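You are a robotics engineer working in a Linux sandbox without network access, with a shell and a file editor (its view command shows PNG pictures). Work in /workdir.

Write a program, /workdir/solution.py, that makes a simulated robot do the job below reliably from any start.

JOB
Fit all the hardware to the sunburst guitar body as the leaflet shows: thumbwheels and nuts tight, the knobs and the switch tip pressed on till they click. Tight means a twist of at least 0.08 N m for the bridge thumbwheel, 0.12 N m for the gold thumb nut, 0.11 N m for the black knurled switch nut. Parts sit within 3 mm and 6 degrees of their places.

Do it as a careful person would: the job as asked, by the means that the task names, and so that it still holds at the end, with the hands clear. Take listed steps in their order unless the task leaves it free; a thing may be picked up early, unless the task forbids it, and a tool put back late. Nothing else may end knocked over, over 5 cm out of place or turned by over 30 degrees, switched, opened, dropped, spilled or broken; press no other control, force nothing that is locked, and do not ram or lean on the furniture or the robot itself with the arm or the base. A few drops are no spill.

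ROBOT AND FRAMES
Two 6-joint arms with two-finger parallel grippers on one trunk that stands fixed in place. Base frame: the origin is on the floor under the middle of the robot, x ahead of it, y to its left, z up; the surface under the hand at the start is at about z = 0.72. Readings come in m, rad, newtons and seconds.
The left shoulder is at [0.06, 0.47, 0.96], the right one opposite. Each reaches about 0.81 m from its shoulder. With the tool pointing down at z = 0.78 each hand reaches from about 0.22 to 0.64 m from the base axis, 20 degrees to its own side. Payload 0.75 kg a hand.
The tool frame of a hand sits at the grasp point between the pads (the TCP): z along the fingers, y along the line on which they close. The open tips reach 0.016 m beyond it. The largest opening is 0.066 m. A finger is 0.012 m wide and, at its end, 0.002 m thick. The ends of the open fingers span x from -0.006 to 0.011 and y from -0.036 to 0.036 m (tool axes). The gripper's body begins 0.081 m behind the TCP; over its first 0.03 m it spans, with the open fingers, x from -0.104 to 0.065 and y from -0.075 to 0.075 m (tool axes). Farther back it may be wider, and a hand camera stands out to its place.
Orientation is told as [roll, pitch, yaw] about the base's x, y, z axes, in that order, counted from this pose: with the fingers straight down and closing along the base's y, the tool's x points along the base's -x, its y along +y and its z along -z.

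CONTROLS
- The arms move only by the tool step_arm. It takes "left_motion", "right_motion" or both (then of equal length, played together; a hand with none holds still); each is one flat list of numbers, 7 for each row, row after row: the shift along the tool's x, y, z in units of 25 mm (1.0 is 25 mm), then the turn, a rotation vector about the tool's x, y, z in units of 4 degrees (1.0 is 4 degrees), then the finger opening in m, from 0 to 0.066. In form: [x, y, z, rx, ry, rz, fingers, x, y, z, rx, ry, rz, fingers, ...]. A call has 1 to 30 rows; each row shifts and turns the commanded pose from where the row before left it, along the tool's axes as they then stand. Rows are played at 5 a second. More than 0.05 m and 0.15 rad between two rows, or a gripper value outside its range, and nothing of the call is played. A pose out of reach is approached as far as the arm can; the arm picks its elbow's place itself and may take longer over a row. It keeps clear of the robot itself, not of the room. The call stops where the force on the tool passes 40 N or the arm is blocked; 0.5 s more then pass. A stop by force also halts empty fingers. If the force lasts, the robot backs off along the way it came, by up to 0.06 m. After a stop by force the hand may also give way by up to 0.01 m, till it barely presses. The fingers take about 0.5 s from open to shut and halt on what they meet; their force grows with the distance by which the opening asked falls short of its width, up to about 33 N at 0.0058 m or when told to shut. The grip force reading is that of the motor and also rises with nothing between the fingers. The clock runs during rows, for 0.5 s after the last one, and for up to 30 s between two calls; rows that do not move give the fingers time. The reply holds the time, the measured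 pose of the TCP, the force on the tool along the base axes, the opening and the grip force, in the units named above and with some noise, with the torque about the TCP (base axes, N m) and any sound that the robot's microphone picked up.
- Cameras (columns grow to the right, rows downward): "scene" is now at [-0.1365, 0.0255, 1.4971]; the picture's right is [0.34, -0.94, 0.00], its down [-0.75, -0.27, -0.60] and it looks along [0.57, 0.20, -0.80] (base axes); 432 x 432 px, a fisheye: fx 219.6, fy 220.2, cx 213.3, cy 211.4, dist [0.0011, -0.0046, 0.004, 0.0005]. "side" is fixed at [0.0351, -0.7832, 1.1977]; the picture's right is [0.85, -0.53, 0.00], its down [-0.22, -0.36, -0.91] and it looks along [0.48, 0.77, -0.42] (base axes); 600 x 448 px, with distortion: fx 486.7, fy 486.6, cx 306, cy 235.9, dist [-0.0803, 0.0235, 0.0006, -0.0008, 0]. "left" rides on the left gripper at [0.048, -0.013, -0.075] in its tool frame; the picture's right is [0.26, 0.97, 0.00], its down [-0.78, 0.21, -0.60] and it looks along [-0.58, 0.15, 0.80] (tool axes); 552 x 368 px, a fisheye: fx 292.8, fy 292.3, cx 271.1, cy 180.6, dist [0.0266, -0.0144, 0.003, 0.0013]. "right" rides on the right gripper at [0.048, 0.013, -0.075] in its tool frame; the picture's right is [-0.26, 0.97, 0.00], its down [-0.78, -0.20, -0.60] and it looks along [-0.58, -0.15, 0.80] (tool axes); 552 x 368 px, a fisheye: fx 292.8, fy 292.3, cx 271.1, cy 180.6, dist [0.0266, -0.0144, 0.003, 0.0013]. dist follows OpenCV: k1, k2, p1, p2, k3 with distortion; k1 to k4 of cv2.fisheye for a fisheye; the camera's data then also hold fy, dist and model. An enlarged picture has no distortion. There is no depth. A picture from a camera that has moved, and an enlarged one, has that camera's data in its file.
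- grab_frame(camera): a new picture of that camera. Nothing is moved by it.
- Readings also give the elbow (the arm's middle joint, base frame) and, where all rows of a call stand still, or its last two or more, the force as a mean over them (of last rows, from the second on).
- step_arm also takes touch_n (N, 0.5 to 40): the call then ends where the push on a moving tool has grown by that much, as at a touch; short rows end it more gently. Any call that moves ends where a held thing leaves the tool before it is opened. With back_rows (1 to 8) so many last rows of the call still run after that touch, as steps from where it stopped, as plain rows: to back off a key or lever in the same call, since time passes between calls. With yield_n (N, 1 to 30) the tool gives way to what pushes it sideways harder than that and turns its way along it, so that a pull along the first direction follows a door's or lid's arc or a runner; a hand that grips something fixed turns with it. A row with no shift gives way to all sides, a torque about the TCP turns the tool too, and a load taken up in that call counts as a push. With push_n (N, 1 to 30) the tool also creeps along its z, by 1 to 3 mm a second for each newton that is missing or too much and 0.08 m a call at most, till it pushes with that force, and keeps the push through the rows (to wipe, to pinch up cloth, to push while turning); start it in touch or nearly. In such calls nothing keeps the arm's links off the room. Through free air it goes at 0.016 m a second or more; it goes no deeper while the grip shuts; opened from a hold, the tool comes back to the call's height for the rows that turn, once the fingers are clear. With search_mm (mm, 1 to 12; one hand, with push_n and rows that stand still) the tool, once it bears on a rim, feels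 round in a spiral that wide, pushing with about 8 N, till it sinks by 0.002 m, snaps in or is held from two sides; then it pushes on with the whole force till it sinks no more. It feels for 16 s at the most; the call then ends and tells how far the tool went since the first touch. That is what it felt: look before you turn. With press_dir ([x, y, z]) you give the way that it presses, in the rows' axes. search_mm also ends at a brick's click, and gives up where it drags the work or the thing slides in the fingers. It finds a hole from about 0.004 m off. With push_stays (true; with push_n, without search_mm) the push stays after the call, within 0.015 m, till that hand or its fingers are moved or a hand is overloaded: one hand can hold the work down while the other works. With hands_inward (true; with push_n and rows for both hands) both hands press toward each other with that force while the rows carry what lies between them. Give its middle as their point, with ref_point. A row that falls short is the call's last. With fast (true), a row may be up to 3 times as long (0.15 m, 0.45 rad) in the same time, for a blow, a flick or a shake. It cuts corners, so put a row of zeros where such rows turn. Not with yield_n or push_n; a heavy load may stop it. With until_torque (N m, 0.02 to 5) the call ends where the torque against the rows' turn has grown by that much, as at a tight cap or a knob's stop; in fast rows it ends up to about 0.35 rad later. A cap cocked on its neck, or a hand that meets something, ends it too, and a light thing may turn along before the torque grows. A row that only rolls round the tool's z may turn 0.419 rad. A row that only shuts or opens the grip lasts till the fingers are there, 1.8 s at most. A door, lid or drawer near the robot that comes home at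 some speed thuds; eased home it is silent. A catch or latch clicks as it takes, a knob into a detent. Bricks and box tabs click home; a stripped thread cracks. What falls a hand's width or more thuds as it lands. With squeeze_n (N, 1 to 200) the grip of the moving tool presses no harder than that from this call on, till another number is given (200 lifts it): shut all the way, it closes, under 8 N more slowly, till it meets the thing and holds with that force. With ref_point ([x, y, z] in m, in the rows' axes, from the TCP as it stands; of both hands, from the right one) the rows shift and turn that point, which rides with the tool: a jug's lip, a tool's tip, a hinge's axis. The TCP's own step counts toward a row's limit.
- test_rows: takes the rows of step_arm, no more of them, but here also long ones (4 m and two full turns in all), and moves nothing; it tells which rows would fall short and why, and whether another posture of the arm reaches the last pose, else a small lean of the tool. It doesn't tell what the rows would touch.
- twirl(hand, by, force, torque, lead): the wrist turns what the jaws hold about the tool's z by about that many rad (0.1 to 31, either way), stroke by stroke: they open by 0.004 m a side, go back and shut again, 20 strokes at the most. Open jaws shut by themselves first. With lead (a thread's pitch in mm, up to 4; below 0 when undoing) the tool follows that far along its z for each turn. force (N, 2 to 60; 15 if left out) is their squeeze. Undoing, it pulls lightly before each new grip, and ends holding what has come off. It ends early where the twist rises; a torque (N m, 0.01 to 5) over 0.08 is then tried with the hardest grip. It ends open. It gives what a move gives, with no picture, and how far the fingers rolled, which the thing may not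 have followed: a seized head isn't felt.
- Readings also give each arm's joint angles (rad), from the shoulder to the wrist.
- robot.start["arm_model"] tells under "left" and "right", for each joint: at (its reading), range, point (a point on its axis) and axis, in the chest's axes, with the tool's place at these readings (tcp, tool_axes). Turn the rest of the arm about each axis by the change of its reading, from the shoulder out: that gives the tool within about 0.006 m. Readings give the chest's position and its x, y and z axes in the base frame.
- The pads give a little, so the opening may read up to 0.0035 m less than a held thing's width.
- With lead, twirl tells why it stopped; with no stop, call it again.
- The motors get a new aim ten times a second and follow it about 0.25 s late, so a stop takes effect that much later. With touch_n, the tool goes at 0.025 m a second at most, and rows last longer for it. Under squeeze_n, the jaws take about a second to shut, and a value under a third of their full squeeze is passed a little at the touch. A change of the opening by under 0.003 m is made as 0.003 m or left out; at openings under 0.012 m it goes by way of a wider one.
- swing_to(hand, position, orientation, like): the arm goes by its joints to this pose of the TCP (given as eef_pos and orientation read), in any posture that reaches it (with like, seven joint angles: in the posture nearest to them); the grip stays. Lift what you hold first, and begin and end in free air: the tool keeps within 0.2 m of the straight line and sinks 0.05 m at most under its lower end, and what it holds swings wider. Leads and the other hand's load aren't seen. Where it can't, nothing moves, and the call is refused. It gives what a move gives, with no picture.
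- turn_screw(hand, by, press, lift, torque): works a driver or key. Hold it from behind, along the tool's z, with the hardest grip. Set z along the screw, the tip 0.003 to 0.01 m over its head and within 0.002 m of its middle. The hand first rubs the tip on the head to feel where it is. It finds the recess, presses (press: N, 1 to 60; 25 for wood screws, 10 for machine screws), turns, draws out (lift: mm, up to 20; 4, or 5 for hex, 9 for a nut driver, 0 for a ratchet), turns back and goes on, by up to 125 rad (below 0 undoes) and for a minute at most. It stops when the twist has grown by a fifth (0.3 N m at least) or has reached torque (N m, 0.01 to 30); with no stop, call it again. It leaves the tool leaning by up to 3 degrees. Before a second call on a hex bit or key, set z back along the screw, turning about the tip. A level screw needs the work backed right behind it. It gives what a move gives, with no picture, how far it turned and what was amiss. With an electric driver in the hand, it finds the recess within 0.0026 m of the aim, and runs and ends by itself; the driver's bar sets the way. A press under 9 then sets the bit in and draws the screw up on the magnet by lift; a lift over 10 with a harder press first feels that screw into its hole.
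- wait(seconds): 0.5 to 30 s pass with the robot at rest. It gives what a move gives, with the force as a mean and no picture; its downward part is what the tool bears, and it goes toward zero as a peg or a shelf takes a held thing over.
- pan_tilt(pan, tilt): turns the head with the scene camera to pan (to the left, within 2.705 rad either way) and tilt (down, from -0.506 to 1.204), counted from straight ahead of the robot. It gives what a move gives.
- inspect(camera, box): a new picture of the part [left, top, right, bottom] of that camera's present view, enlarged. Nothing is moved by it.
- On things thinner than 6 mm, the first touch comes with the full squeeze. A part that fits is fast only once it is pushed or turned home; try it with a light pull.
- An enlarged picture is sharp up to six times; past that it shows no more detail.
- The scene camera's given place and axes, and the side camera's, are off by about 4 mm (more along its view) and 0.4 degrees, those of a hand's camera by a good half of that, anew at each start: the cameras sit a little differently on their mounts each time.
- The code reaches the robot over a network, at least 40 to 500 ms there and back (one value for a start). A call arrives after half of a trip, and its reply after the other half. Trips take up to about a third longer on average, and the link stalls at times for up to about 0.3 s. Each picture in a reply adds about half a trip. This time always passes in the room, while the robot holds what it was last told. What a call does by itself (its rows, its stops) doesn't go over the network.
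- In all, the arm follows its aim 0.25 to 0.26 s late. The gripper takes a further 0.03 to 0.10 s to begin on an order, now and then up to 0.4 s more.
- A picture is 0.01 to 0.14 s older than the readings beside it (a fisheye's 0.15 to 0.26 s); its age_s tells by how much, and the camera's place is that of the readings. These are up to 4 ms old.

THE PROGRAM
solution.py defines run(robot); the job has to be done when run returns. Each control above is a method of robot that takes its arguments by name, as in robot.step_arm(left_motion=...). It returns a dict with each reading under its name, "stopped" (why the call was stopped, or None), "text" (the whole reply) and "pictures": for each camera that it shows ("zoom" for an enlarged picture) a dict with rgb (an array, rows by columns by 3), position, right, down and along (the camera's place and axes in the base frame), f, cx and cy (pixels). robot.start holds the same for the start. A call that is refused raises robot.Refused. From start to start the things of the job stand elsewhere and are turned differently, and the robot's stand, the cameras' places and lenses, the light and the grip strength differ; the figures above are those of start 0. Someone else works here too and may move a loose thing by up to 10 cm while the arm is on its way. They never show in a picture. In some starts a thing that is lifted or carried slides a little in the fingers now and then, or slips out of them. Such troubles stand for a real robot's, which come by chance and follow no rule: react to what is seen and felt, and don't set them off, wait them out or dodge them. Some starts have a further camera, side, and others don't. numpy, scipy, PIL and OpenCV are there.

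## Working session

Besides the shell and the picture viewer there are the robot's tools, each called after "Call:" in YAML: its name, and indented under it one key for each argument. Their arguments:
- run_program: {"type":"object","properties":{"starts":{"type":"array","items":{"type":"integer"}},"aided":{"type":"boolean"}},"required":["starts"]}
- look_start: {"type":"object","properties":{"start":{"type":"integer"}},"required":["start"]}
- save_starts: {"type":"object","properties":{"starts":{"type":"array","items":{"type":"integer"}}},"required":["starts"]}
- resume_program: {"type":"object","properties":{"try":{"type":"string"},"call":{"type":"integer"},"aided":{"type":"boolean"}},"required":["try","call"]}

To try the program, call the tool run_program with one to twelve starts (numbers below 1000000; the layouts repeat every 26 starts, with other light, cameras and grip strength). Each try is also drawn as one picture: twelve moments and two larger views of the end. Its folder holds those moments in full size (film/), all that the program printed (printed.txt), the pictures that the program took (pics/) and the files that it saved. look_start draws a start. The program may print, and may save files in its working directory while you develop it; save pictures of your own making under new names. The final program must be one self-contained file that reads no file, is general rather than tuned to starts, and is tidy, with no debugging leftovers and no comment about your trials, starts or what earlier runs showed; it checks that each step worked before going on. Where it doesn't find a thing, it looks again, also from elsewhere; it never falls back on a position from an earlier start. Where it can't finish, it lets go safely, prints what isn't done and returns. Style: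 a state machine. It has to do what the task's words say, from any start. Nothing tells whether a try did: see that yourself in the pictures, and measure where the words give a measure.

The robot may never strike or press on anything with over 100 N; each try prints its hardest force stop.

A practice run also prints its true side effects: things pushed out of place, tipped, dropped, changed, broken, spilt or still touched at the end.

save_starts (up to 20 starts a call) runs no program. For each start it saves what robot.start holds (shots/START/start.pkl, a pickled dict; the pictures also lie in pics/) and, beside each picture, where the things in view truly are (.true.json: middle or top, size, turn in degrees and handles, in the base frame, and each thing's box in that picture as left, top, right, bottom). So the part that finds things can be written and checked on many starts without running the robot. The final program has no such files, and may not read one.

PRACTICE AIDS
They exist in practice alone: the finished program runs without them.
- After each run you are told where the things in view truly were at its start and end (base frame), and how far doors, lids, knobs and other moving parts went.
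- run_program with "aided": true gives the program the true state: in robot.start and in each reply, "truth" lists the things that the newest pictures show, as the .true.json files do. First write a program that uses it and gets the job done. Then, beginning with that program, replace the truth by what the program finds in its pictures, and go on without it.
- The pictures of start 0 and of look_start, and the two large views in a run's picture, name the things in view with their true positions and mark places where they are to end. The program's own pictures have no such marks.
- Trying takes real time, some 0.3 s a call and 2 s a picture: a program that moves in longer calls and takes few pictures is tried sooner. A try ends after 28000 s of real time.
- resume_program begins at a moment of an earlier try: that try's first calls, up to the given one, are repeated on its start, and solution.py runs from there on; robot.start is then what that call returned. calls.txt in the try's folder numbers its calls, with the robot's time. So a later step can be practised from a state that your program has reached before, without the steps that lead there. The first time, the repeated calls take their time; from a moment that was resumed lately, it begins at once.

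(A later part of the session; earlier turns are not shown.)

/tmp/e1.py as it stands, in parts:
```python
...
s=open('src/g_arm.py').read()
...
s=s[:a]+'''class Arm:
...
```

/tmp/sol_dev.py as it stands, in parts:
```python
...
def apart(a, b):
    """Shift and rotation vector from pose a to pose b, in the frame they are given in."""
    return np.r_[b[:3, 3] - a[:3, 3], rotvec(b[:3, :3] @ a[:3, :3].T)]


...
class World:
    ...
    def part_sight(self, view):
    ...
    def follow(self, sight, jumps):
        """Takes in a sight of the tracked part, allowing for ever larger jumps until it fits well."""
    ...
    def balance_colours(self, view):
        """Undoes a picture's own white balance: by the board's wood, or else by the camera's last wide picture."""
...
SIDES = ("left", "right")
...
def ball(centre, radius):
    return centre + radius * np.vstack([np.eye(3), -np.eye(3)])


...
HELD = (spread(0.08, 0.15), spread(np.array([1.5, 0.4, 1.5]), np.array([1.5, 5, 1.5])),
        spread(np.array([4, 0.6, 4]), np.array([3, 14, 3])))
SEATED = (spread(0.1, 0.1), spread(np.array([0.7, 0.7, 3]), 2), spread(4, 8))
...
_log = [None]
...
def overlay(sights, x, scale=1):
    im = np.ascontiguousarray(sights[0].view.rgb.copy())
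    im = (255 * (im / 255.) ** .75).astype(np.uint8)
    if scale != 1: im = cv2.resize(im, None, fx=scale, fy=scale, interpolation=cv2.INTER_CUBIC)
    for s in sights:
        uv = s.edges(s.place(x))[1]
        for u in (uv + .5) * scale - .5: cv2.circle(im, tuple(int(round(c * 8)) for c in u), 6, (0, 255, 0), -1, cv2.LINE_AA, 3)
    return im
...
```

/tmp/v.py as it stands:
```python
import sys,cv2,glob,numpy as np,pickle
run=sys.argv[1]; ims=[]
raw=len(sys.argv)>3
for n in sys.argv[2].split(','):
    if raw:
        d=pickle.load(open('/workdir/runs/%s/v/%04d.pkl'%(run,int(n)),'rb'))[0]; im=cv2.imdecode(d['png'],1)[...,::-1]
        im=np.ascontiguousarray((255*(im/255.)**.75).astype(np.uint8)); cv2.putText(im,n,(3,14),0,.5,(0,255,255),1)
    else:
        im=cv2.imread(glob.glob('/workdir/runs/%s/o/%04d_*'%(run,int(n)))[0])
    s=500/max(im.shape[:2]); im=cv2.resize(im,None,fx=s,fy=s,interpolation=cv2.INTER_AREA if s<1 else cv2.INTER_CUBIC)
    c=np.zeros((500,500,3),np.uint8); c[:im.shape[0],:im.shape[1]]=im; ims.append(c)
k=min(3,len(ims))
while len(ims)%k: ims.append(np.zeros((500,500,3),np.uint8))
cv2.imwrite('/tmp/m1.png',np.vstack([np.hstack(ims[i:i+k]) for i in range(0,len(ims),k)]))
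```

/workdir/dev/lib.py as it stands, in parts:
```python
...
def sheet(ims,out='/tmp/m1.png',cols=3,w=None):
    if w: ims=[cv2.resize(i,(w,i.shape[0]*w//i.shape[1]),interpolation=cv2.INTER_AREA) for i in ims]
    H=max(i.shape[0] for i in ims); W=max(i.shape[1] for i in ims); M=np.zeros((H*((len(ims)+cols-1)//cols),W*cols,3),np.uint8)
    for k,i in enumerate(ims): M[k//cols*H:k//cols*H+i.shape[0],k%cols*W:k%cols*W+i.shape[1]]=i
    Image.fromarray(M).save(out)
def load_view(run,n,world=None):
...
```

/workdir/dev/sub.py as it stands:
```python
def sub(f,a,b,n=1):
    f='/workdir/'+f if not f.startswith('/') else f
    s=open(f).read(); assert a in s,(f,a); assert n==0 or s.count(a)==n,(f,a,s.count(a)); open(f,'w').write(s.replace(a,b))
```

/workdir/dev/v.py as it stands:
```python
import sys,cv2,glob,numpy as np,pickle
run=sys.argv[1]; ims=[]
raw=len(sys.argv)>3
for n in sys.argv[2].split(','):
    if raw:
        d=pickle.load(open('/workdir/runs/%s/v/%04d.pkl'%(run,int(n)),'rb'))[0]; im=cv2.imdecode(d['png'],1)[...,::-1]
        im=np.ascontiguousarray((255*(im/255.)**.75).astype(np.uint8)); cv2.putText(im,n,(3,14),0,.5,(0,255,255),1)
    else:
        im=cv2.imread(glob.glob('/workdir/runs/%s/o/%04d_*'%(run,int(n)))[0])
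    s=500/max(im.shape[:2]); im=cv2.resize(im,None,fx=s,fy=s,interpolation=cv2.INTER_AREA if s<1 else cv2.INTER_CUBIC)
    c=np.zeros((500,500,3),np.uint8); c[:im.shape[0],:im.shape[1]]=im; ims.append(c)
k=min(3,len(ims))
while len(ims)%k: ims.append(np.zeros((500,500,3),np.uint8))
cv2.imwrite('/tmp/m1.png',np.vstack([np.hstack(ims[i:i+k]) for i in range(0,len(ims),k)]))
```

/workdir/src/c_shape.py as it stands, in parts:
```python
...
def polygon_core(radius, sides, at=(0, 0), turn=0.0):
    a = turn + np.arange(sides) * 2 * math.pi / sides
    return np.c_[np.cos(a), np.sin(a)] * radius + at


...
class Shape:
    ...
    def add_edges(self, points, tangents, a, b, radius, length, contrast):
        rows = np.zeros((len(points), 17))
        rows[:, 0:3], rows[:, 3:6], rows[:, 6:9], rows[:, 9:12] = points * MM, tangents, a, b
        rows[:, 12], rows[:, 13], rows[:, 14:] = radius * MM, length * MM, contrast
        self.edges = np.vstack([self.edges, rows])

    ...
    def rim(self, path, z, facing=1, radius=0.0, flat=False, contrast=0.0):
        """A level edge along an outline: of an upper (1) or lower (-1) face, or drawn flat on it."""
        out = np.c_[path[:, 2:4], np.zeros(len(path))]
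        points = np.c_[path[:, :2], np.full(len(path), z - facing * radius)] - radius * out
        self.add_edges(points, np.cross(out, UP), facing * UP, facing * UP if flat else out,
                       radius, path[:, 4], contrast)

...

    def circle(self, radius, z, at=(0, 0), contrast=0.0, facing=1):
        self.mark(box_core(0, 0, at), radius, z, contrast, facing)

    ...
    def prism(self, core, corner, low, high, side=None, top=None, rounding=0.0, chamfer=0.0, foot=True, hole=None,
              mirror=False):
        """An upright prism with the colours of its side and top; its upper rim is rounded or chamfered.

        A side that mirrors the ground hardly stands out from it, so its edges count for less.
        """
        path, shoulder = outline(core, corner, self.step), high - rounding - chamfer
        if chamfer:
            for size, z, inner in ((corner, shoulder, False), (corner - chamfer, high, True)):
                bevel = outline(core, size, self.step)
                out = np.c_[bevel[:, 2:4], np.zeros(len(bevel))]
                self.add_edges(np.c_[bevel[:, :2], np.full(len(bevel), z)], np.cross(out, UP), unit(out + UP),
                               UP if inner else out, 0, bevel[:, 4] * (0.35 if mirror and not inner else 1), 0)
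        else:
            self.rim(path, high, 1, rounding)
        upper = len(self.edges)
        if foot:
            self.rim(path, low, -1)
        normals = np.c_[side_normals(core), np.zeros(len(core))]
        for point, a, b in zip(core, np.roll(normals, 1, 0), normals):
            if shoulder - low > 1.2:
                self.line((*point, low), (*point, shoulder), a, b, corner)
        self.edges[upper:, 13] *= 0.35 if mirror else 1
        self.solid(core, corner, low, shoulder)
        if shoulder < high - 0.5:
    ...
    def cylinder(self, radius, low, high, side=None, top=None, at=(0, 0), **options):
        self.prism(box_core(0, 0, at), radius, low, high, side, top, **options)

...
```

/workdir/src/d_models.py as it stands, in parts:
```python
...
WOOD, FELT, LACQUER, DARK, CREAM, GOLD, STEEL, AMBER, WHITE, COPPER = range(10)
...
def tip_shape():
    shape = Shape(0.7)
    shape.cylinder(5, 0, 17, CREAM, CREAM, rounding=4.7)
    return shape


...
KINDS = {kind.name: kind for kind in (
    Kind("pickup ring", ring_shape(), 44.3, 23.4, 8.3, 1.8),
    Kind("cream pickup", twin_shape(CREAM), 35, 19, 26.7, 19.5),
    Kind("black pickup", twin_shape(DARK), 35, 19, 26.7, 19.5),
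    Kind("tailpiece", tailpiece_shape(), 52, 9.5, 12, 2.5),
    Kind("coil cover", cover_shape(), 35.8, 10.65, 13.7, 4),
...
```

View /tmp/m1.png

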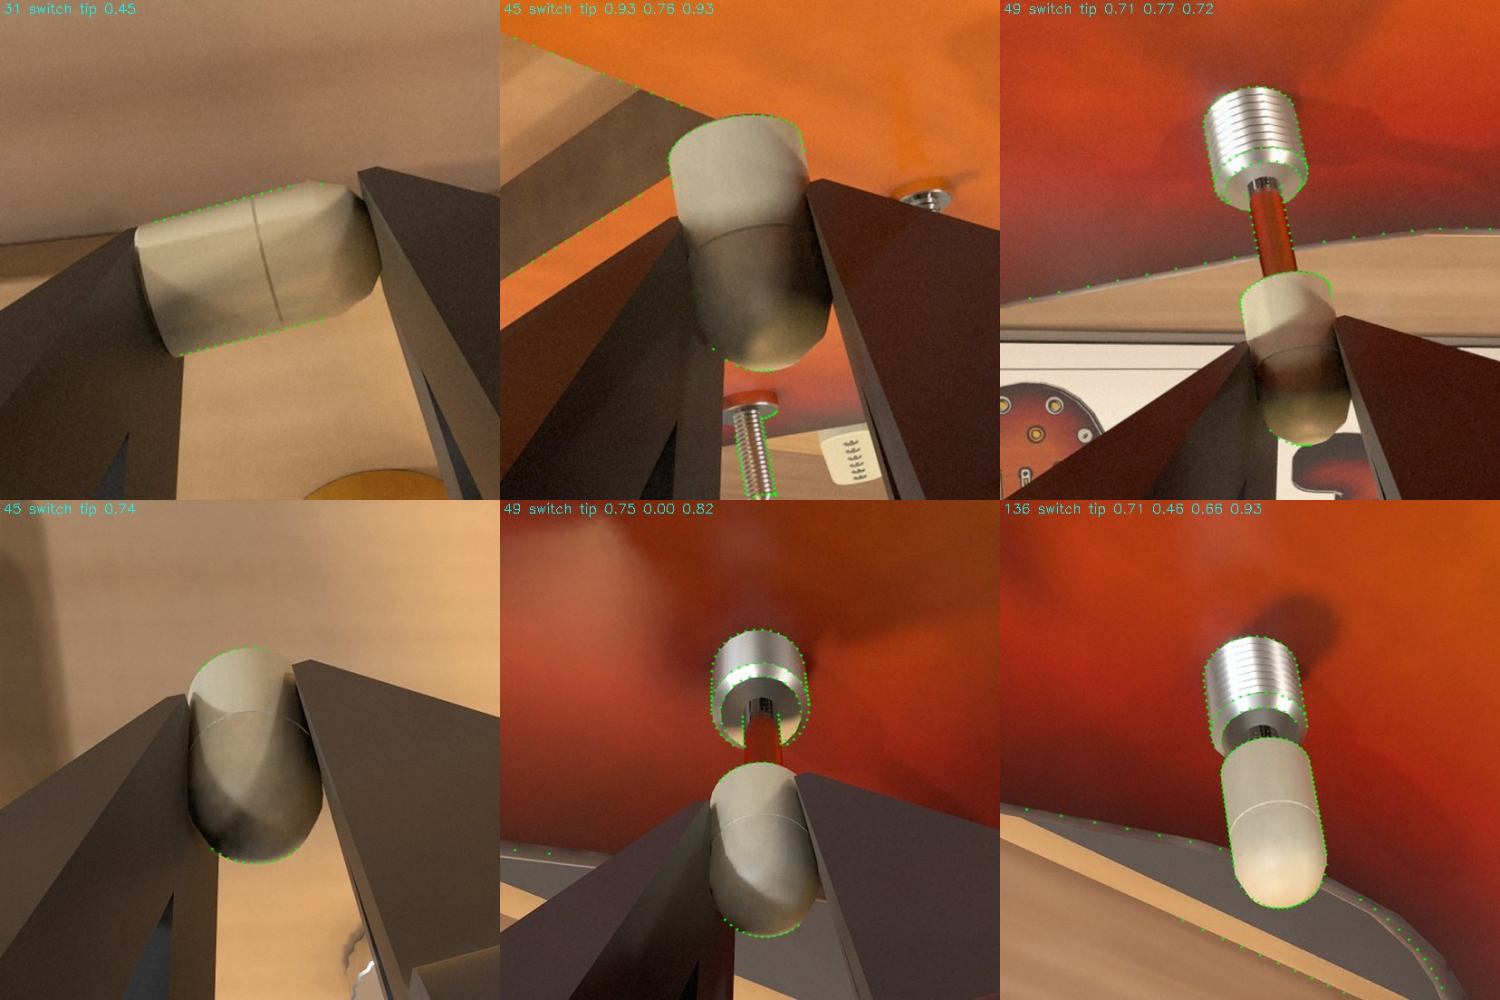

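```bash
cd /workdir; grep -a "^XTAP\|^XPRESS\|^XPOP\|^picture.* [0-9]\{3,4\} $\|^STATUS" runs/025_start28/log.txt | grep -av " 293 " | tail -42 | cut -c1-130; cat runs/025_start28/printed.txt | tail -5; ls runs/025_start28
```

```text
picture 97 right 1402 
STATUS xyz [-4.7 -1.6 37.5] axis [1.2 0.3] yaw 30.5 q 0.808
picture 99 right 1119 
STATUS xyz [-1.6  2.1 38.6] axis [ 0.1 -0.1] yaw 30 q 0.798
picture 101 right 1253 
STATUS xyz [-0.4  0.4 23.9] axis [0.5 0. ] yaw 29.8 q 0.646
picture 103 right 1243 
STATUS xyz [-3.  -0.8 20.4] axis [0.5 0.2] yaw 30 q 0.716
XTAP tilt 3.57 z 20.4 off 3.08 ahead -2.9 lean 0.493 pivot 0.295
picture 105 right 1223 
STATUS xyz [-0.4 -0.2 20.9] axis [ 0.1 -0.3] yaw 29.7 q 0.74
XTAP tilt 3.57 z 20.9 off 0.445 ahead -0.445 lean -0.102 pivot 0.285
picture 107 right 1224 
STATUS xyz [-0.4 -0.2 20.9] axis [ 0.1 -0.3] yaw 29.7 q 0.711
XPRESS tilt 3.57 method 3 again 0 click False moved 0.00213 -0.0998 z 20.9 ahead -0.485 lean -0.0905 pivot 0.313
picture 109 right 1224 
STATUS xyz [-0.4 -0.2 20.8] axis [-0.1 -0.5] yaw 29.7 q 0.745
XPRESS tilt 3.57 method 3 again 1 click False moved 0.0863 -0.0293 z 20.8 ahead -0.44 lean -0.376 pivot 0.329
picture 111 right 1224 
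STATUS xyz [-0.6 -0.2 20.4] axis [-0.7 -0.9] yaw 29.7 q 0.714
XPRESS tilt 3.57 method 3 again 2 click False moved -0.00508 -0.073 z 20.4 ahead -0.597 lean -1.07 pivot 0.321
picture 113 right 1402 
STATUS xyz [-5.9 -2.5 45.5] axis [ 0.5 -0.1] yaw 29.7 q 0.736
picture 114 right 1402 
STATUS xyz [-5.9 -2.5 45.5] axis [ 0.4 -0. ] yaw 29.7 q 0.741
picture 116 right 1102 
STATUS xyz [ 0.7  0.8 36.8] axis [ 0.1 -0.2] yaw 30.2 q 0.812
picture 118 right 1207 
STATUS xyz [-0.5  0.6 28.4] axis [-0. -0.] yaw 30.2 q 0.851
picture 120 right 1239 
STATUS xyz [-1.4 -0.5 20.2] axis [ 0.3 -0.3] yaw 29.6 q 0.74
XTAP tilt 4.17 z 20.2 off 1.51 ahead -1.47 lean 0.106 pivot 0.205
picture 122 right 1239 
STATUS xyz [-1.8 -0.7 19.8] axis [ 0.3 -0.3] yaw 29.6 q 0.544
XPRESS tilt 4.17 method 0 again 0 click False moved -0.097 -0.494 z 19.8 ahead -1.85 lean 0.0709 pivot 0.33
picture 124 right 1214 
STATUS xyz [-9.1 -4.8 13.9] axis [-7.3 11. ] yaw 29.8 q 0.625
XPRESS tilt 4.17 method 0 again 1 click False moved -3.68 -7.31 z 13.9 ahead -10.2 lean 0.0994 pivot 13.9
picture 126 right 1410 
STATUS xyz [-9.7 -3.9 44.2] axis [-7.4 11.3] yaw 29.8 q 0.674
picture 130 right 1283 
picture 132 right 1312 
time up
calls.txt
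film
film.png
log.txt
o
pics
printed.txt
solution.py
v
```

```bash
cd /workdir; python3 dev/v.py 025_start28 99,103,105,111,116,122 raw
```

```text
(no output)
```

View /tmp/m1.png

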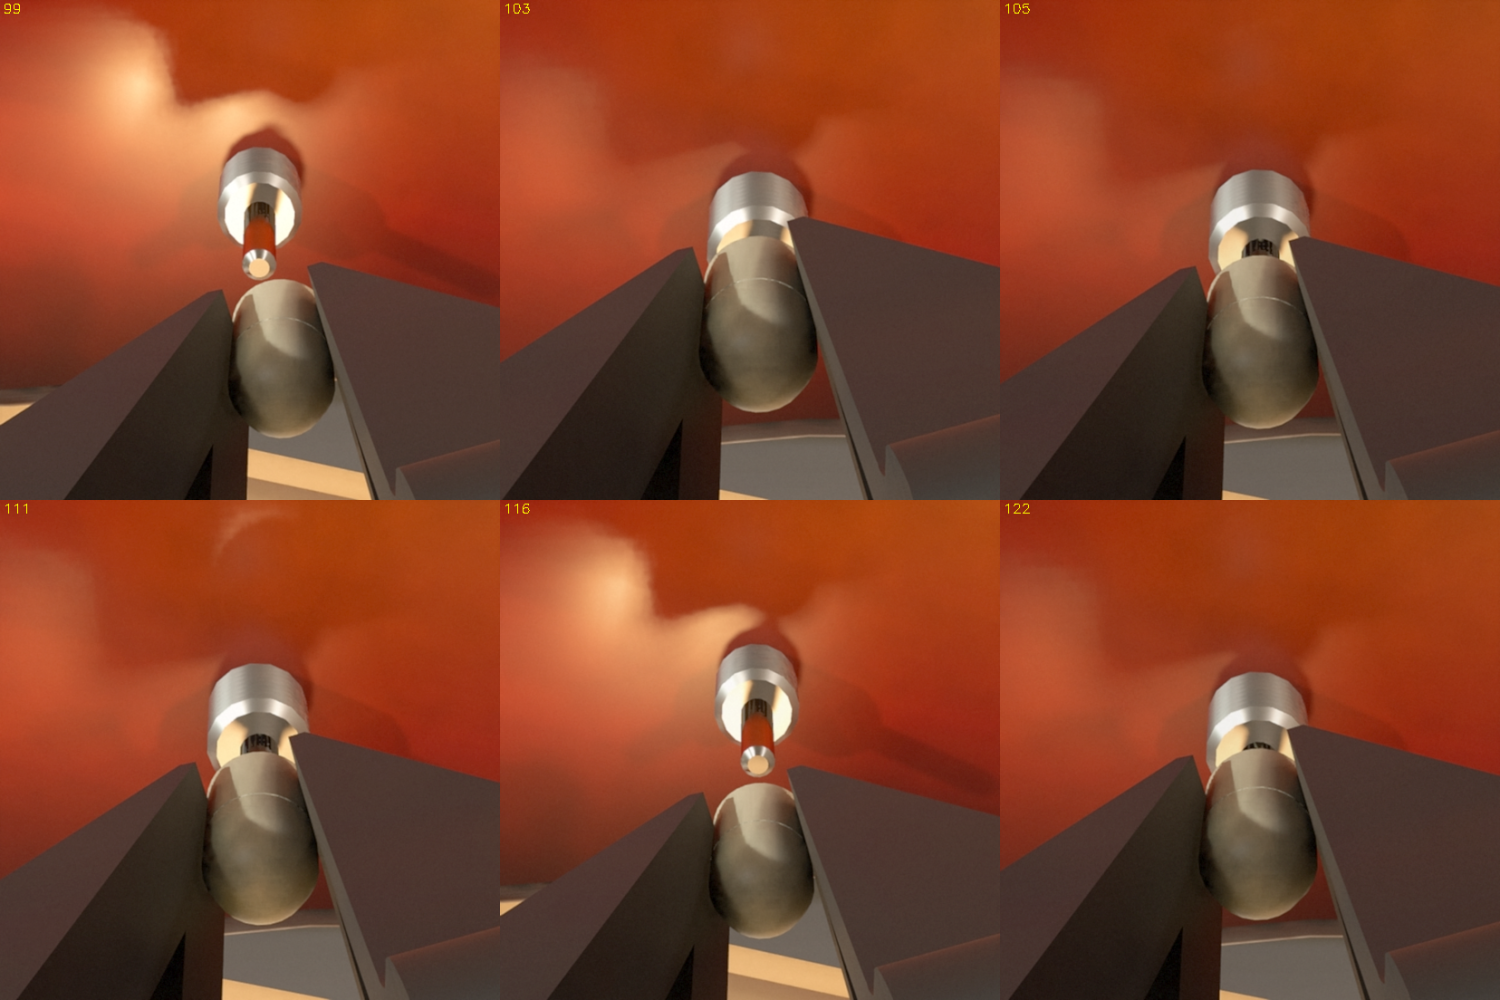

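```bash
cd /workdir; for r in 025_start38 025_start55 025_start29; do echo == $r; grep -a "^[LR] t\|^XPRESS\|^XPOP\|^XTAP\|^STATUS" runs/$r/log.txt | grep -a -A14 "XPRESS.*method [23] again 2" | sed 's/  */ /g' | cut -c1-150 | head -48; done
```

```text
== 025_start38
XPRESS tilt 26.6 method 3 again 2 click False moved -0.132 -0.0319 z 18.9 ahead 0.866 lean -8.18 pivot 6.3
R t 297 rows 5 miss [ -4.1 -2.8 -6.4 -19.6 26.9 -3.5] F [ 1.2 1.6 -3.8] Mz 0.01 gap 8.7 grip 32.7 
STATUS xyz [-2.3 -1.2 42.1] axis [-5.6 -4. ] yaw 30 q 0.737
R t 300 rows 8 miss [-0.5 3.4 3.2 6.1 8.3 -3.4] F [ 6.8 6.9 -2.6] Mz -0.03 gap 8.7 grip 33.1 
R t 301 rows 2 miss [-2.2 0.5 1.8 2.4 7.5 -0.8] F [0.2 0.2 2.6] Mz -0.02 gap 8.7 grip 33 
R t 304 rows 5 miss [-2. -0.8 -0.3 4.9 -0.7 5.3] F [ 0. -0.3 1.5] Mz 0.00 gap 8.7 grip 32.8 
R t 306 rows 4 touch [-1.1 -0.5 1.4 -0.4 1.6 -0.5] F [-3.7 -3.6 1.5] Mz -0.02 gap 8.7 grip 33 
R t 307 rows 0 touch F [-3.8 -5.5 1.2] Mz -0.04 gap 21.7 grip 0 
R t 309 rows 5 miss [ 0.4 0.8 -0.3 -0.7 2.1 -0.1] F [ 0.3 0.7 -4.6] Mz 0.02 gap 21.7 grip 0 
R t 311 rows 4 miss [ 0. -0.1 1.4 0.4 -0.9 -1. ] F [ 5.4 5.9 -3.9] Mz 0.06 gap 21.7 grip 0.1 
R t 314 rows 5 miss [-0. -0.3 2.2 0.4 -0. -1.9] F [0. 1.3 3.2] Mz 0.00 gap 21.7 grip 0 
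R t 315 rows 1 miss [ 0.2 1.6 0.8 0.6 -3.4 4.3] F [-3.8 -3.8 0.3] Mz 0.02 gap 21.7 grip 0.2 
R t 317 rows 2 miss [-2.6 0. -0.7 -3. 0.5 6.1] F [1.7 1.1 2.7] Mz -0.08 gap 21.7 grip 0.2 
R t 318 rows 1 miss [-1.1 0.8 0.7 0.6 2.8 2.8] F [-4.1 -4.6 1.7] Mz 0.06 gap 21.7 grip 0.1 
R t 320 rows 1 miss [ 1. -0.6 0.6 1.6 0.6 -2.8] F [-3.5 -3.5 2.1] Mz -0.03 gap 21.7 grip 0.1 
--
XPRESS tilt 28.5 method 2 again 2 click False moved 0.0774 -0.157 z 12.3 ahead 1.07 lean -2.37 pivot 4.65
R t 502 rows 5 miss [ 4.8 3.7 8.2 29.7 -25.1 1. ] F [ 2.5 1.2 -4.2] Mz 0.02 gap 8.7 grip 33.2 
STATUS xyz [ 5.1 6. 50.6] axis [-2.6 -3.4] yaw 30.8 q 0.727
STATUS xyz [ 5. 5.9 50.7] axis [-2.8 -3.1] yaw 30.7 q 0.743
R t 504 rows 1 miss [ 2. -1.8 1.2 3.5 -5.3 3. ] F [-8.9 -6.3 0.6] Mz 0.04 gap 8.7 grip 33 
STATUS xyz [ 1.7 -2.1 41. ] axis [-0.2 -0.2] yaw 30 q 0.804
R t 507 rows 4 miss [ 0.9 -0.4 -0.3 3.3 -7.2 -2.8] F [-0.3 0. 1.9] Mz -0.04 gap 8.7 grip 32.8 
STATUS xyz [ 1.8 -0.9 26.8] axis [-0.5 0.1] yaw 29.8 q 0.819
R t 509 rows 1 miss [-0.2 0.8 -0.3 1.6 4.8 3.1] F [-7.1 -4.2 1. ] Mz 0.05 gap 8.7 grip 33.4 
R t 512 rows 5 touch [ 2.7 3.7 7.9 11.6 -13. 1. ] F [-2.8 -2.6 4.4] Mz 0.00 gap 8.7 grip 32.9 
STATUS xyz [-1.7 1. 19. ] axis [0.5 0.1] yaw 30 q 0.69
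XTAP tilt 25.4 z 19 off 1.96 ahead -0.862 lean 0.499 pivot 0.361
R t 518 rows 0 touch F [14.9 9.3 7.1] Mz 0.05 gap 8.7 grip 33.8 
STATUS xyz [-0.4 0.3 13.6] axis [-3. -3.2] yaw 29.7 q 0.385
XPRESS tilt 25.4 method 3 again 0 click False moved -0.872 -6.34 z 13.6 ahead -0.214 lean -4.25 pivot 3.47
--
XPRESS tilt 25.4 method 3 again 2 click False moved -0.96 -0.53 z 13.3 ahead -0.471 lean -4.48 pivot 2.6
R t 535 rows 5 miss [ -6.5 -1.6 -5.8 -13.7 22.1 -2.3] F [ 2.9 0.5 -3.1] Mz -0.01 gap 8.7 grip 33 
STATUS xyz [-8.4 -3. 36.6] axis [-1.6 -1.8] yaw 29.7 q 0.812
STATUS xyz [-8.4 -3. 36.6] axis [-1.6 -1.6] yaw 29.7 q 0.837
R t 538 rows 1 miss [-1.1 -0.3 -1.2 -6.6 1.6 9.5] F [-9.7 -5.5 1. ] Mz 0.01 gap 8.7 grip 33.1 
STATUS xyz [-3.3 -1.1 35.7] axis [0.6 0.6] yaw 30.4 q 0.82
R t 540 rows 2 miss [-1.1 -0.7 -0.8 -1.3 0.6 0.9] F [ 0.3 -0.3 2.4] Mz 0.02 gap 8.7 grip 33.2 
STATUS xyz [-1.5 -0.8 27.1] axis [0.1 0.2] yaw 30 q 0.791
R t 542 rows 1 miss [ 0.3 -0.3 -0.6 1. 1.4 -6.9] F [-5.3 -3.4 1.9] Mz -0.02 gap 8.7 grip 33.4 
R t 545 rows 5 touch [-2.2 -0.1 -0.2 3. 5.4 3.9] F [-5. -2.7 2.7] Mz -0.02 gap 8.7 grip 32.2 
STATUS xyz [-7.8 -3.2 10.5] axis [1.8 0.6] yaw 30.2 q 0.482
XTAP tilt 22.6 z 10.5 off 8.45 ahead -8.32 lean 1.85 pivot 0.113
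R t 548 rows 8 miss [-0.7 0.2 0.7 -1. 4.9 2.8] F [ 0.7 1.5 -3.4] Mz 0.02 gap 8.7 grip 33.2 
R t 551 rows 8 touch [-0.9 -0.4 -0.6 2.6 0.4 -3.6] F [-5.6 -3.7 4.4] Mz -0.01 gap 8.7 grip 33.2 
STATUS xyz [-6.5 -3.6 10.2] axis [1.7 0.6] yaw 29.7 q 0.507
== 025_start55
XPRESS tilt 40.3 method 2 again 2 click True moved 0.447 -4.5 z 14 ahead -0.5 lean 0.405 pivot 1.03
L t 361 rows 7 touch [ 4.9 -1.7 5.6 -14.6 -23.3 2.7] F [ 3.2 -3. -3. ] Mz -0.02 gap 8.9 grip 32.9 heard: pop
XPOP 26 eard: snapheard: pop
L t 363 rows 5 miss [ 4.2 -2.2 4.7 -11.8 -19.2 3.2] F [ 2.7 -2.4 -3.2] Mz 0.04 gap 8.9 grip 32.9 
STATUS xyz [ 28.1 -16.6 103.3] axis [-7.4 5.9] yaw -43.7 q 0.659
STATUS xyz [ 28. -16.4 103.3] axis [-7.1 5.7] yaw -43.7 q 0.682
L t 365 rows 4 miss [ 0.4 0.3 -0.1 2.6 -10.4 -1.7] F [ 1.8 -1.9 1.2] Mz 0.03 gap 8.9 grip 32.7 
L t 366 rows 1 miss [-0.3 -0.6 1.9 -3.9 0.1 1.4] F [-6.2 4.2 1.7] Mz -0.03 gap 8.9 grip 33.5 
STATUS xyz [-3.4 -1.6 35.6] axis [ 6.5 -4.8] yaw -44.9 q 0.534
L t 369 rows 7 miss [ 1.4 0.7 1.2 -3.8 -0.7 0.8] F [ 9.3 -6.6 -3.7] Mz -0.04 gap 8.9 grip 32.7 
STATUS xyz [ 1.2 0.8 29.9] axis [-1.2 1.2] yaw -45 q 0.471
L t 372 rows 5 miss [ 0.6 0.5 0.4 0.2 -0.4 1.7] F [-7.5 4.4 1.6] Mz 0.08 gap 8.9 grip 32.9 
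L t 375 rows 8 touch [-0.3 0.6 0.2 1.4 -4.1 -1.3] F [-1.3 0.7 0.7] Mz 0.07 gap 8.9 grip 33.4 
STATUS xyz [-7.3 4.2 7.3] axis [ 1.8 -0.8] yaw -45.6 q 0.558
XTAP tilt 48.7 z 7.27 off 8.44 ahead -8.35 lean 1.92 pivot 6.11
--
XPRESS tilt 46.3 method 3 again 2 click False moved -0.559 -0.292 z 18.5 ahead -1.64 lean -3.25 pivot 1.38
L t 447 rows 5 miss [ -4.1 6.9 -18.8 20.8 42.8 14.4] F [ 0.6 -1.6 -3.9] Mz -0.09 gap 8.7 grip 33.5 
STATUS xyz [-5. 6.9 30.3] axis [-0.6 1.1] yaw -28.5 q 0.575
STATUS xyz [-5. 6.9 30.3] axis [-0.9 1.2] yaw -28.5 q 0.575
L t 450 rows 6 miss [ 1.2 4.5 -2.8 15.4 0.9 12.9] F [-7.5 5.9 0.9] Mz 0.04 gap 8.7 grip 32.8 
L t 451 rows 1 miss [ 1. 0. 2. 0.8 -6. 9. ] F [-4.6 3. 1.5] Mz -0.02 gap 8.7 grip 32.9 
STATUS xyz [ 3.7 -1.8 43.8] axis [-1. 0.5] yaw -44.4 q 0.577
L t 454 rows 5 miss [ 0.6 0.8 -0. -1. -3.3 2.1] F [ 0.1 -0.1 2.1] Mz 0.01 gap 8.7 grip 33.2 
STATUS xyz [ 0.2 -0.1 25.4] axis [-0.3 0.4] yaw -44.9 q 0.472
L t 456 rows 1 miss [-0.6 0.7 -0.7 -3.5 0.5 -0.2] F [-9.5 6.4 1.8] Mz 0.01 gap 8.7 grip 33.2 
L t 458 rows 5 touch [ 5.7 -3.4 17.2 -20.6 -32. 2. ] F [ 5.8 -6. 10.1] Mz -0.01 gap 8.7 grip 32.8 
STATUS xyz [ 0.7 0.6 24.4] axis [-0.4 0.1] yaw -45.1 q 0.587
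XTAP tilt 44 z 24.4 off 0.956 ahead 0.159 lean -0.37 pivot 1.09
L t 459 rows 1 miss [-0.2 1. -0.9 3.9 4.1 -1. ] F [-8.3 6.8 1.6] Mz 0.04 gap 8.7 grip 33.1 
L t 462 rows 5 touch [ 6.5 -3.4 16.6 -23. -32. 4.2] F [ 8.2 -4.3 10. ] Mz 0.03 gap 8.7 grip 33 
== 025_start29
XPRESS tilt 39.5 method 2 again 2 click True moved 0.602 -5.08 z 13.4 ahead 0.215 lean 0.778 pivot 0.809
L t 259 rows 7 touch [-12.1 9.4 -43.5 69.5 78.4 -7.1] F [-8.9 7.6 -3.8] Mz -0.07 gap 9 grip 25.2 
L t 260 rows 1 touch [-0.1 -0.2 -0.5 8.4 1.8 1.4] F [-4.5 3.4 6.3] Mz 0.02 gap 9 grip 25.5 
L t 262 rows 7 touch [ -7.7 5.5 -42.6 53.7 68. -7.9] F [ 1.1 -1.5 -3.4] Mz -0.02 gap 8.8 grip 24.9 heard: pop
XPOP 26 eard: snapheard: pop
L t 264 rows 5 miss [ -8.4 6.4 -36.5 53.2 60. -4.3] F [-1.6 2.2 -1.8] Mz 0.05 gap 8.8 grip 24.9 
STATUS xyz [ 0.4 -1.3 28.5] axis [ 8.1 -7.6] yaw -44.6 q 0.664
L t 267 rows 11 miss [-0.9 -3.1 -4.6 3.6 14.7 -2.9] F [ 5.1 -5.4 -3.5] Mz -0.18 gap 8.8 grip 25.1 
L t 268 rows 1 miss [-0.3 0.5 0. -0.1 -5.3 -2.1] F [ 0.5 -1. 2.6] Mz -0.17 gap 8.8 grip 24.9 
L t 270 rows 5 miss [-0.9 0.8 -1.7 4.2 3.8 0.2] F [-3.8 5.2 1.8] Mz 0.04 gap 8.8 grip 24.6 
L t 272 rows 4 touch [-0.4 1.3 0.9 4.4 -0.3 5.6] F [-4.3 4.2 3.9] Mz -0.11 gap 8.8 grip 25.3 
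L t 273 rows 0 touch F [-3.5 4.2 3.5] Mz 0.12 gap 21.8 grip 0 
L t 275 rows 5 miss [-0.3 0.6 -1.2 5. 1.5 5.9] F [ 3.1 -5.5 -4.2] Mz 0.14 gap 21.8 grip 0.1 
L t 277 rows 5 miss [-1.5 -0.2 0.1 -3.1 9.3 -8.2] F [-5. 5.6 0.7] Mz 0.12 gap 21.8 grip 0 
L t 279 rows 5 miss [-0. -2. 0.7 -7.3 -4. 1.1] F [ 1. -1.2 2.4] Mz -0.16 gap 21.8 grip 0 
--
XPRESS tilt 38.8 method 3 again 2 click False moved -0.0507 -0.304 z 18 ahead -0.512 lean -2.8 pivot 1.29
L t 347 rows 5 miss [-4.4 1.4 -9.8 16.7 29.5 -4.3] F [ 0.1 0.2 -3.4] Mz 0.04 gap 8.8 grip 25 
STATUS xyz [-3.9 1.6 37.7] axis [-1.1 0.8] yaw -45.1 q 0.6
STATUS xyz [-3.9 1.5 37.6] axis [-1.3 1.1] yaw -45.1 q 0.607
L t 348 rows 1 miss [-1.1 1.9 -2.6 3.3 5. 1.4] F [-5.4 4.5 1.5] Mz -0.02 gap 8.8 grip 25 
STATUS xyz [-0.4 1.7 35.6] axis [0.1 0.1] yaw -45 q 0.578
L t 349 rows 1 miss [ 0.4 0.2 -0.3 0.8 -1.4 0.7] F [-9.5 8.2 1.5] Mz 0.01 gap 8.8 grip 25.6 
STATUS xyz [ 0.3 -0.3 27.7] axis [-0.2 0.1] yaw -45 q 0.684
L t 351 rows 1 miss [-0.3 -0.6 1.2 -4.4 1.1 1.6] F [-9.2 5.8 0.9] Mz 0.01 gap 8.8 grip 24.6 
L t 353 rows 8 touch [ 4.5 -3.6 12.5 -21.9 -34.4 -3.1] F [ 8.5 -6.6 7.7] Mz 0.06 gap 8.8 grip 25.1 
STATUS xyz [-0.5 0.2 21. ] axis [-0.4 -0. ] yaw -45.3 q 0.583
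XTAP tilt 37 z 21 off 0.524 ahead -0.492 lean -0.323 pivot 0.533
L t 356 rows 9 touch [ 12.3 -8.9 35.7 -52.5 -68. 2.9] F [ 8.5 -6.8 15.5] Mz 0.05 gap 8.8 grip 24.4 
L t 357 rows 1 touch [-0.2 0.3 0.3 -2.3 -0.8 -1.5] F [ 0.4 -0.6 7.8] Mz -0.01 gap 8.8 grip 25 
STATUS xyz [-1.1 0.3 19.4] axis [-0.9 1. ] yaw -45.3 q 0.572
```

```bash
cd /workdir; for r in 025_start29 025_start33 025_start34 025_start35 025_start36 025_start38 025_start55; do echo == $r; grep -a "^[LR] t\|^XPRESS" runs/$r/log.txt | grep -a -B1 -A3 "XPRESS.*method [2] " | grep -av "^--" | sed 's/  */ /g; s/Mz.*grip [0-9.]*//; s/XPRESS tilt//; s/ z .*//' | cut -c1-190 | head -21; done; grep -a "push_n" runs/025_start29/calls.txt | head -2 | cut -c1-300
```

```text
== 025_start29
L t 245 rows 0 touch F [ 0. 0.2 11. ]  
 39.5 method 2 again 0 click False moved 0.235 -1.92
L t 251 rows 0 touch F [-3.3 2.7 12.5]  
 39.5 method 2 again 1 click False moved 0.144 -0.545
L t 257 rows 0 touch F [ 2.6 -0.5 14.1]  heard: snap
 39.5 method 2 again 2 click True moved 0.602 -5.08
L t 259 rows 7 touch [-12.1 9.4 -43.5 69.5 78.4 -7.1] F [-8.9 7.6 -3.8]  
L t 260 rows 1 touch [-0.1 -0.2 -0.5 8.4 1.8 1.4] F [-4.5 3.4 6.3]  
L t 262 rows 7 touch [ -7.7 5.5 -42.6 53.7 68. -7.9] F [ 1.1 -1.5 -3.4]  heard: pop
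== 025_start33
R t 292 rows 0 touch F [ 0.2 -0.3 10.3]  
 9.38 method 2 again 0 click False moved 0.529 -3.07
R t 299 rows 0 touch F [-0.8 -1.1 12.2]  
 9.38 method 2 again 1 click False moved 0.0184 -0.493
R t 306 rows 0 touch F [ 1.7 0.2 14.5]  heard: snap
 9.38 method 2 again 2 click True moved 0.392 -4.28
R t 310 rows 7 touch [ -9.3 -8.9 -26.6 -42.5 51.7 2.6] F [-5.1 -3.5 -8.3]  
R t 311 rows 1 touch [ 0.2 0.1 -0.2 0. 0. -0. ] F [2. 1.4 4.6]  
R t 314 rows 7 touch [-12. -11.4 -35.9 -51.1 61.5 -2.6] F [-1.3 -2.7 -9.7]  
R t 439 rows 0 touch F [-3.8 -2.8 10. ]  
 6 method 2 again 0 click False moved 0.152 -2.4
R t 446 rows 0 touch F [-3.9 -2.7 12.8]  
 6 method 2 again 1 click False moved 0.0629 -0.604
R t 453 rows 0 touch F [-1.7 -1.1 16.2]  heard: snap
 6 method 2 again 2 click True moved 0.357 -4.37
R t 456 rows 0 touch F [-0.8 -0.7 0. ]  
R t 458 rows 5 miss [ 4.8 3.5 1.1 11.4 -15.6 -5. ] F [ 2.3 1.5 -3.6]  
R t 462 rows 15 miss [-0.1 0.4 -1.2 12.7 6.2 5.4] F [-1.3 -2. 1.4]  
== 025_start34
R t 220 rows 0 touch F [-2.7 -1.7 9.8]  
 28.8 method 2 again 0 click False moved 0.285 -2.46
R t 227 rows 0 touch F [-2.6 -1.8 12.3]  
 28.8 method 2 again 1 click False moved 0.116 -0.478
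R t 234 rows 0 touch F [-4.4 -3.8 14.4]  heard: snap
 28.8 method 2 again 2 click True moved 0.155 -4.46
R t 237 rows 7 touch [-11.5 -5.9 -35. -39.2 59.6 6.2] F [-1.3 -0.6 -9.5]  
R t 238 rows 1 touch [ 0.2 -0. 0. 1.5 -2.6 -0.1] F [-0.6 -0.5 4.4]  
R t 241 rows 7 touch [ -6.2 -3.6 -22.9 -24.5 35.8 -2.7] F [ 0.5 0.6 -4. ]  heard: pop
== 025_start35
R t 470 rows 0 touch F [ 2.7 0.7 11.4]  
 35.8 method 2 again 0 click False moved 0.09 -2.7
R t 476 rows 0 touch F [-0.3 -0.9 11.8]  
 35.8 method 2 again 1 click False moved 0.0668 -0.523
R t 481 rows 0 touch F [-6.5 -3.9 14.8]  heard: snap
 35.8 method 2 again 2 click True moved 0.561 -4.4
R t 484 rows 0 touch F [-0.8 -0.5 -0.2]  right hand out of reach, approached as far as the arm can: row 1 (row 1: the arm can't take that pose from this posture; short by 0.0 m and 0.07 rad)
R t 486 rows 5 miss [ 2.2 -0.1 14. 44.9 -81.2 -10.3] F [ 5. 3.7 -3.5]  
R t 487 rows 6 miss [ -4.9 2.8 1.1 22.7 -15. 30.3] F [-8.6 -3.7 0.7]  
== 025_start36
R t 334 rows 0 touch F [ 0.8 1.4 10.2]  
 19.6 method 2 again 0 click False moved 0.161 -2.83
R t 340 rows 0 touch F [-1.8 -1.2 12.1]  
 19.6 method 2 again 1 click False moved 0.555 -0.691
R t 347 rows 0 touch F [-1.4 -1.1 14.1]  heard: snap
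 19.6 method 2 again 2 click True moved 0.686 -4.46
R t 351 rows 7 touch [ -6.9 -9.8 -33.3 -38.7 36.4 -4.9] F [ 7.5 6.3 -8.2]  
R t 352 rows 1 touch [-0.1 -0.1 -0.2 11. -8.9 -0.1] F [5.7 6.2 2.9]  
R t 354 rows 7 touch [ -3.8 -6.5 -20.5 -16.5 17.4 2.3] F [ 3.2 3.3 -1.7]  heard: pop
== 025_start38
R t 239 rows 0 touch F [3.1 2.6 9.7]  
 28.7 method 2 again 0 click False moved -0.0271 -2.53
R t 246 rows 0 touch F [-1.1 -1.5 12.5]  heard: snap
 28.7 method 2 again 1 click True moved 0.21 -4.56
R t 249 rows 7 touch [-12.6 -7.1 -36. -40. 53.9 7.6] F [-4.2 -3.1 -8.5]  
R t 250 rows 1 touch [ 0.1 0.2 0.1 6. -18.3 4.2] F [7. 5.2 2.9]  
R t 252 rows 7 touch [ -6.4 -5. -24. -26.2 27.8 3.8] F [ 1.9 1.3 -2.8]  heard: pop
R t 485 rows 0 touch F [-0.3 0.2 11.5]  
 28.5 method 2 again 0 click False moved -0.388 -7.98
R t 492 rows 0 touch F [-2.7 -0.9 13. ]  
 28.5 method 2 again 1 click False moved -0.131 -0.321
R t 499 rows 0 touch F [-4.4 -2.5 13.8]  
 28.5 method 2 again 2 click False moved 0.0774 -0.157
R t 502 rows 5 miss [ 4.8 3.7 8.2 29.7 -25.1 1. ] F [ 2.5 1.2 -4.2]  
R t 504 rows 1 miss [ 2. -1.8 1.2 3.5 -5.3 3. ] F [-8.9 -6.3 0.6]  
R t 507 rows 4 miss [ 0.9 -0.4 -0.3 3.3 -7.2 -2.8] F [-0.3 0. 1.9]  
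== 025_start55
L t 345 rows 0 touch F [-2.4 1.4 10.9]  
 40.3 method 2 again 0 click False moved -0.213 -2.24
L t 352 rows 0 touch F [-1.3 0.7 13.3]  
 40.3 method 2 again 1 click False moved 0.251 -0.523
L t 358 rows 0 touch F [ 0.3 -1. 14.4]  heard: snap
 40.3 method 2 again 2 click True moved 0.447 -4.5
L t 361 rows 7 touch [ 4.9 -1.7 5.6 -14.6 -23.3 2.7] F [ 3.2 -3. -3. ]  heard: pop
L t 363 rows 5 miss [ 4.2 -2.2 4.7 -11.8 -19.2 3.2] F [ 2.7 -2.4 -3.2]  
L t 365 rows 4 miss [ 0.4 0.3 -0.1 2.6 -10.4 -1.7] F [ 1.8 -1.9 1.2]  
L t 628 rows 0 touch F [-3.5 3.5 11.2]  
 39.4 method 2 again 0 click False moved 0.346 -2.11
```

```bash
cd /workdir; grep -a "^STATE REGRIP.*knob" runs/0[12]*/log.txt | cut -c1-80 | head -20; echo; for f in runs/02[01]_start*/log.txt; do awk -v f=$f '/^STATE PRESS.*knob/{on=1;n=0;next} /^STATE/{if(on)print f, n, last; on=0} on&&/^[LR] t/{n++; if($0~/heard/){last=$0; sub(/.* F /,"",last)}}' $f | sed 's/  */ /g' | cut -c1-120; done | head -50
```

```text
runs/018_start10/log.txt:STATE REGRIP amber knob tries 2 real 526 cpu 38.8 pic 4
runs/018_start8/log.txt:STATE REGRIP black knob tries 2 real 713 cpu 40.3 pic 70
runs/018_start8/log.txt:STATE REGRIP black knob tries 3 real 840 cpu 41.5 pic 77
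runs/019_start36/log.txt:STATE REGRIP black knob tries 5 real 1124 cpu 46.9 pic 
runs/019_start39/log.txt:STATE REGRIP amber knob tries 2 real 2105 cpu 64 pic 15

runs/021_start33/log.txt 7 [ 5.8 10.9 18.6] Mz -0.05 gap 22.2 grip 31.4 heard: snap
runs/021_start33/log.txt 5 [-1.6 -1.8 15.1] Mz 0.03 gap 22.4 grip 31.2 heard: snap
runs/021_start33/log.txt 6 [ 4.7 11.2 19.4] Mz 0.01 gap 22.8 grip 31.2 heard: snap
runs/021_start36/log.txt 9 [ 3. 5.6 20.8] Mz 0.02 gap 21.4 grip 32.8 heard: snap
runs/021_start36/log.txt 5 [ 0.7 0.1 14.9] Mz 0.00 gap 22.9 grip 32.6 heard: snap
runs/021_start36/log.txt 7 [ 3.5 13.4 18.9] Mz 0.00 gap 22.9 grip 32.7 heard: snap
runs/021_start36/log.txt 7 [ 4.7 -4.6 22. ] Mz -0.04 gap 22 grip 32.6 heard: snap
```

```bash
cd /workdir; cat runs/0[012]*/log.txt | grep -ao "heard: [a-z ,]*" | sort | uniq -c; cp -r src /tmp/src_bak7; cat > /tmp/e.py <<'E'
exec(open('/workdir/dev/sub.py').read())
# --- dome
sub('c_shape.py','''    def circle(self, radius, z''','''    def ball(self, radius, z, count=70):
        """The outline of a ball on the axis, about evenly sampled from whichever side it is seen."""
        heights = np.linspace(-1, 1, count + 2)[1:-1]
        ways = np.c_[polygon_core(1, count)[np.arange(count) * 27 % count] * np.sqrt(1 - heights ** 2)[:, None], heights]
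        self.add_edges(np.tile((0, 0, z), (count, 1)), ways, ways, -ways, radius, 8 * radius / count, 0)

    def circle(self, radius, z''')
sub('c_shape.py','''        else:
            self.rim(path, high, 1, rounding)
''','''        elif rounding > max(4, 0.9 * corner):
            self.ball(rounding, shoulder)
        else:
            self.rim(path, high, 1, rounding)
''')
sub('c_shape.py','its upper rim is rounded or chamfered.','its top is rounded, chamfered or domed.')
sub('d_models.py','rounding=4.7','rounding=4.85')
E
python3 /tmp/e.py; cat dev/sub.py; grep -n "rounding=" src/d_models.py | grep -o "rounding=[0-9.]*" | sort | uniq -c
cat > /tmp/t.py <<'E'
exec(open('/workdir/dev/lib.py').read())
import io
_log[0]=io.StringIO()
new=KINDS['switch tip']
src=open('/tmp/src_bak7/c_shape.py').read(); G=dict(globals()); exec(src,G)
old=G['Shape'](0.7); old.cylinder(5,0,17,CREAM,CREAM,rounding=4.7)
newshape=new.shape; ims=[]
for run,ns in (('025_start30',[28]),('025_start56',[28]),('025_start37',[28,29,30,31,33]),('025_start35',[28,31,35,45,49,51]),('025_start33',[28,31,45,49,136]),('025_start28',[28,31,103,105]),('025_start55',[28,31,45]),('025_start32',[28,31,45])):
  for n in ns:
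    out=[]
    for shape in (old,newshape):
        new.shape=shape
        v,w=load_view(run,n)
        if w.tracked is None: break
        w.balance_colours(v) if 0 else None
        before=w.tracked.local.copy(); s=w.part_sight(v); w.follow(s,HELD if w.tracked.parent in SIDES else SEATED)
        out.append('m %.2f q %.2f d %s'%(s.match,w.tracked.quality,(apart(before,w.tracked.local)[:3]*1e3).round(1)))
    print(run,n,' | '.join(out))
    if (run,n) in (('025_start37',31),('025_start37',30),('025_start30',28),('025_start35',31),('025_start35',45),('025_start33',136)): ims.append(overlay([s],w.x))
sheet(ims,w=500)
E
python3 /tmp/t.py
```

```text
     44 heard: pop
     51 heard: snap
      1 heard: thud
def sub(f,a,b,n=1):
    f='/workdir/'+f if not f.startswith('/') else f
    s=open(f).read(); assert a in s,(f,a); assert n==0 or s.count(a)==n,(f,a,s.count(a)); open(f,'w').write(s.replace(a,b))
      2 rounding=0.3
      1 rounding=0.4
      2 rounding=0.5
      1 rounding=0.8
      1 rounding=2.9
      1 rounding=4.7
025_start30 28 m 0.51 q 0.55 d [-0.2 -0.   0.4] | m 0.51 q 0.55 d [-0.2 -0.   0.4]
025_start56 28 m 0.56 q 0.46 d [-0.4 -0.3  0.4] | m 0.56 q 0.46 d [-0.4 -0.3  0.4]
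025_start37 28 m 0.71 q 0.92 d [0.2 0.2 0.8] | m 0.71 q 0.92 d [0.2 0.2 0.8]
025_start37 29 m 0.62 q 0.66 d [ 0.   0.  -0.1] | m 0.62 q 0.66 d [ 0.   0.  -0.1]
025_start37 30 m 0.51 q 0.46 d [-0.  0. -0.] | m 0.51 q 0.46 d [-0.  0. -0.]
025_start37 31 m 0.26 q 0.12 d [0. 0. 0.] | m 0.26 q 0.12 d [0. 0. 0.]
025_start37 33 m 0.28 q 0.13 d [0. 0. 0.] | m 0.28 q 0.13 d [0. 0. 0.]
025_start35 28 m 0.85 q 1.05 d [-0.  -0.1  0.3] | m 0.85 q 1.05 d [-0.  -0.1  0.3]
025_start35 31 m 0.43 q 0.32 d [-0.3  0.2 -0.2] | m 0.43 q 0.32 d [-0.3  0.2 -0.2]
025_start35 35 m 0.72 q 0.88 d [-0.4 -0.3  0.3] | m 0.72 q 0.88 d [-0.4 -0.3  0.3]
025_start35 45 m 0.93 q 0.85 d [ 0.3  0.5 -0. ] | m 0.93 q 0.85 d [ 0.3  0.5 -0. ]
025_start35 49 m 0.72 q 0.66 d [-0.  0.  0.] | m 0.72 q 0.66 d [-0.  0.  0.]
025_start35 51 m 0.75 q 0.68 d [-0. -0.  0.] | m 0.75 q 0.68 d [-0. -0.  0.]
025_start33 28 m 0.63 q 0.65 d [-0.3  0.6  1. ] | m 0.63 q 0.65 d [-0.3  0.6  1. ]
025_start33 31 m 0.58 q 0.42 d [ 0.3  0.1 -0.5] | m 0.58 q 0.42 d [ 0.3  0.1 -0.5]
025_start33 45 m 0.74 q 0.64 d [-0.6  0.  -0.4] | m 0.74 q 0.64 d [-0.6  0.  -0.4]
025_start33 49 m 0.82 q 0.73 d [ 0.  0. -0.] | m 0.82 q 0.73 d [ 0.  0. -0.]
025_start33 136 m 0.93 q 0.98 d [-0.3 -1.   0.3] | m 0.93 q 0.98 d [-0.3 -1.   0.3]
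025_start28 28 m 0.70 q 0.87 d [ 0.6 -0.1  0.3] | m 0.70 q 0.87 d [ 0.6 -0.1  0.3]
025_start28 31 m 0.52 q 0.38 d [-0.2  0.   0.6] | m 0.52 q 0.38 d [-0.2  0.   0.6]
025_start28 103 m 0.77 q 0.63 d [-0.1 -0.   0. ] | m 0.77 q 0.63 d [-0.1 -0.   0. ]
025_start28 105 m 0.81 q 0.66 d [-0.   0.   0.1] | m 0.81 q 0.66 d [-0.   0.   0.1]
025_start55 28 m 0.74 q 0.76 d [-0.8  1.1  0.4] | m 0.74 q 0.76 d [-0.8  1.1  0.4]
025_start55 31 m 0.56 q 0.43 d [0.5 0.1 0.1] | m 0.56 q 0.43 d [0.5 0.1 0.1]
025_start55 45 m 0.93 q 0.76 d [0. 0. 0.] | m 0.93 q 0.76 d [0. 0. 0.]
025_start32 28 m 0.68 q 0.70 d [-0.4 -0.2  0.1] | m 0.68 q 0.70 d [-0.4 -0.2  0.1]
025_start32 31 m 0.60 q 0.50 d [ 0.  0. -0.] | m 0.60 q 0.50 d [ 0.  0. -0.]
025_start32 45 m 0.94 q 0.91 d [-0. -0.  0.] | m 0.94 q 0.91 d [-0. -0.  0.]Traceback (most recent call last):
  File "/tmp/e.py", line 3, in <module>
    sub('c_shape.py','''    def circle(self, radius, z''','''    def ball(self, radius, z, count=70):
    ~~~^^^^^^^^^^^^^^^^^^^^^^^^^^^^^^^^^^^^^^^^^^^^^^^^^^^^^^^^^^^^^^^^^^^^^^^^^^^^^^^^^^^^^^^^^^^^^^
            """The outline of a ball on the axis, about evenly sampled from whichever side it is seen."""
            ^^^^^^^^^^^^^^^^^^^^^^^^^^^^^^^^^^^^^^^^^^^^^^^^^^^^^^^^^^^^^^^^^^^^^^^^^^^^^^^^^^^^^^^^^^^^^
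    ...<3 lines>...
    
    
        def circle(self, radius, z''')
        ^^^^^^^^^^^^^^^^^^^^^^^^^^^^^^
  File "<string>", line 3, in sub
FileNotFoundError: [Errno 2] No such file or directory: '/workdir/c_shape.py'
```

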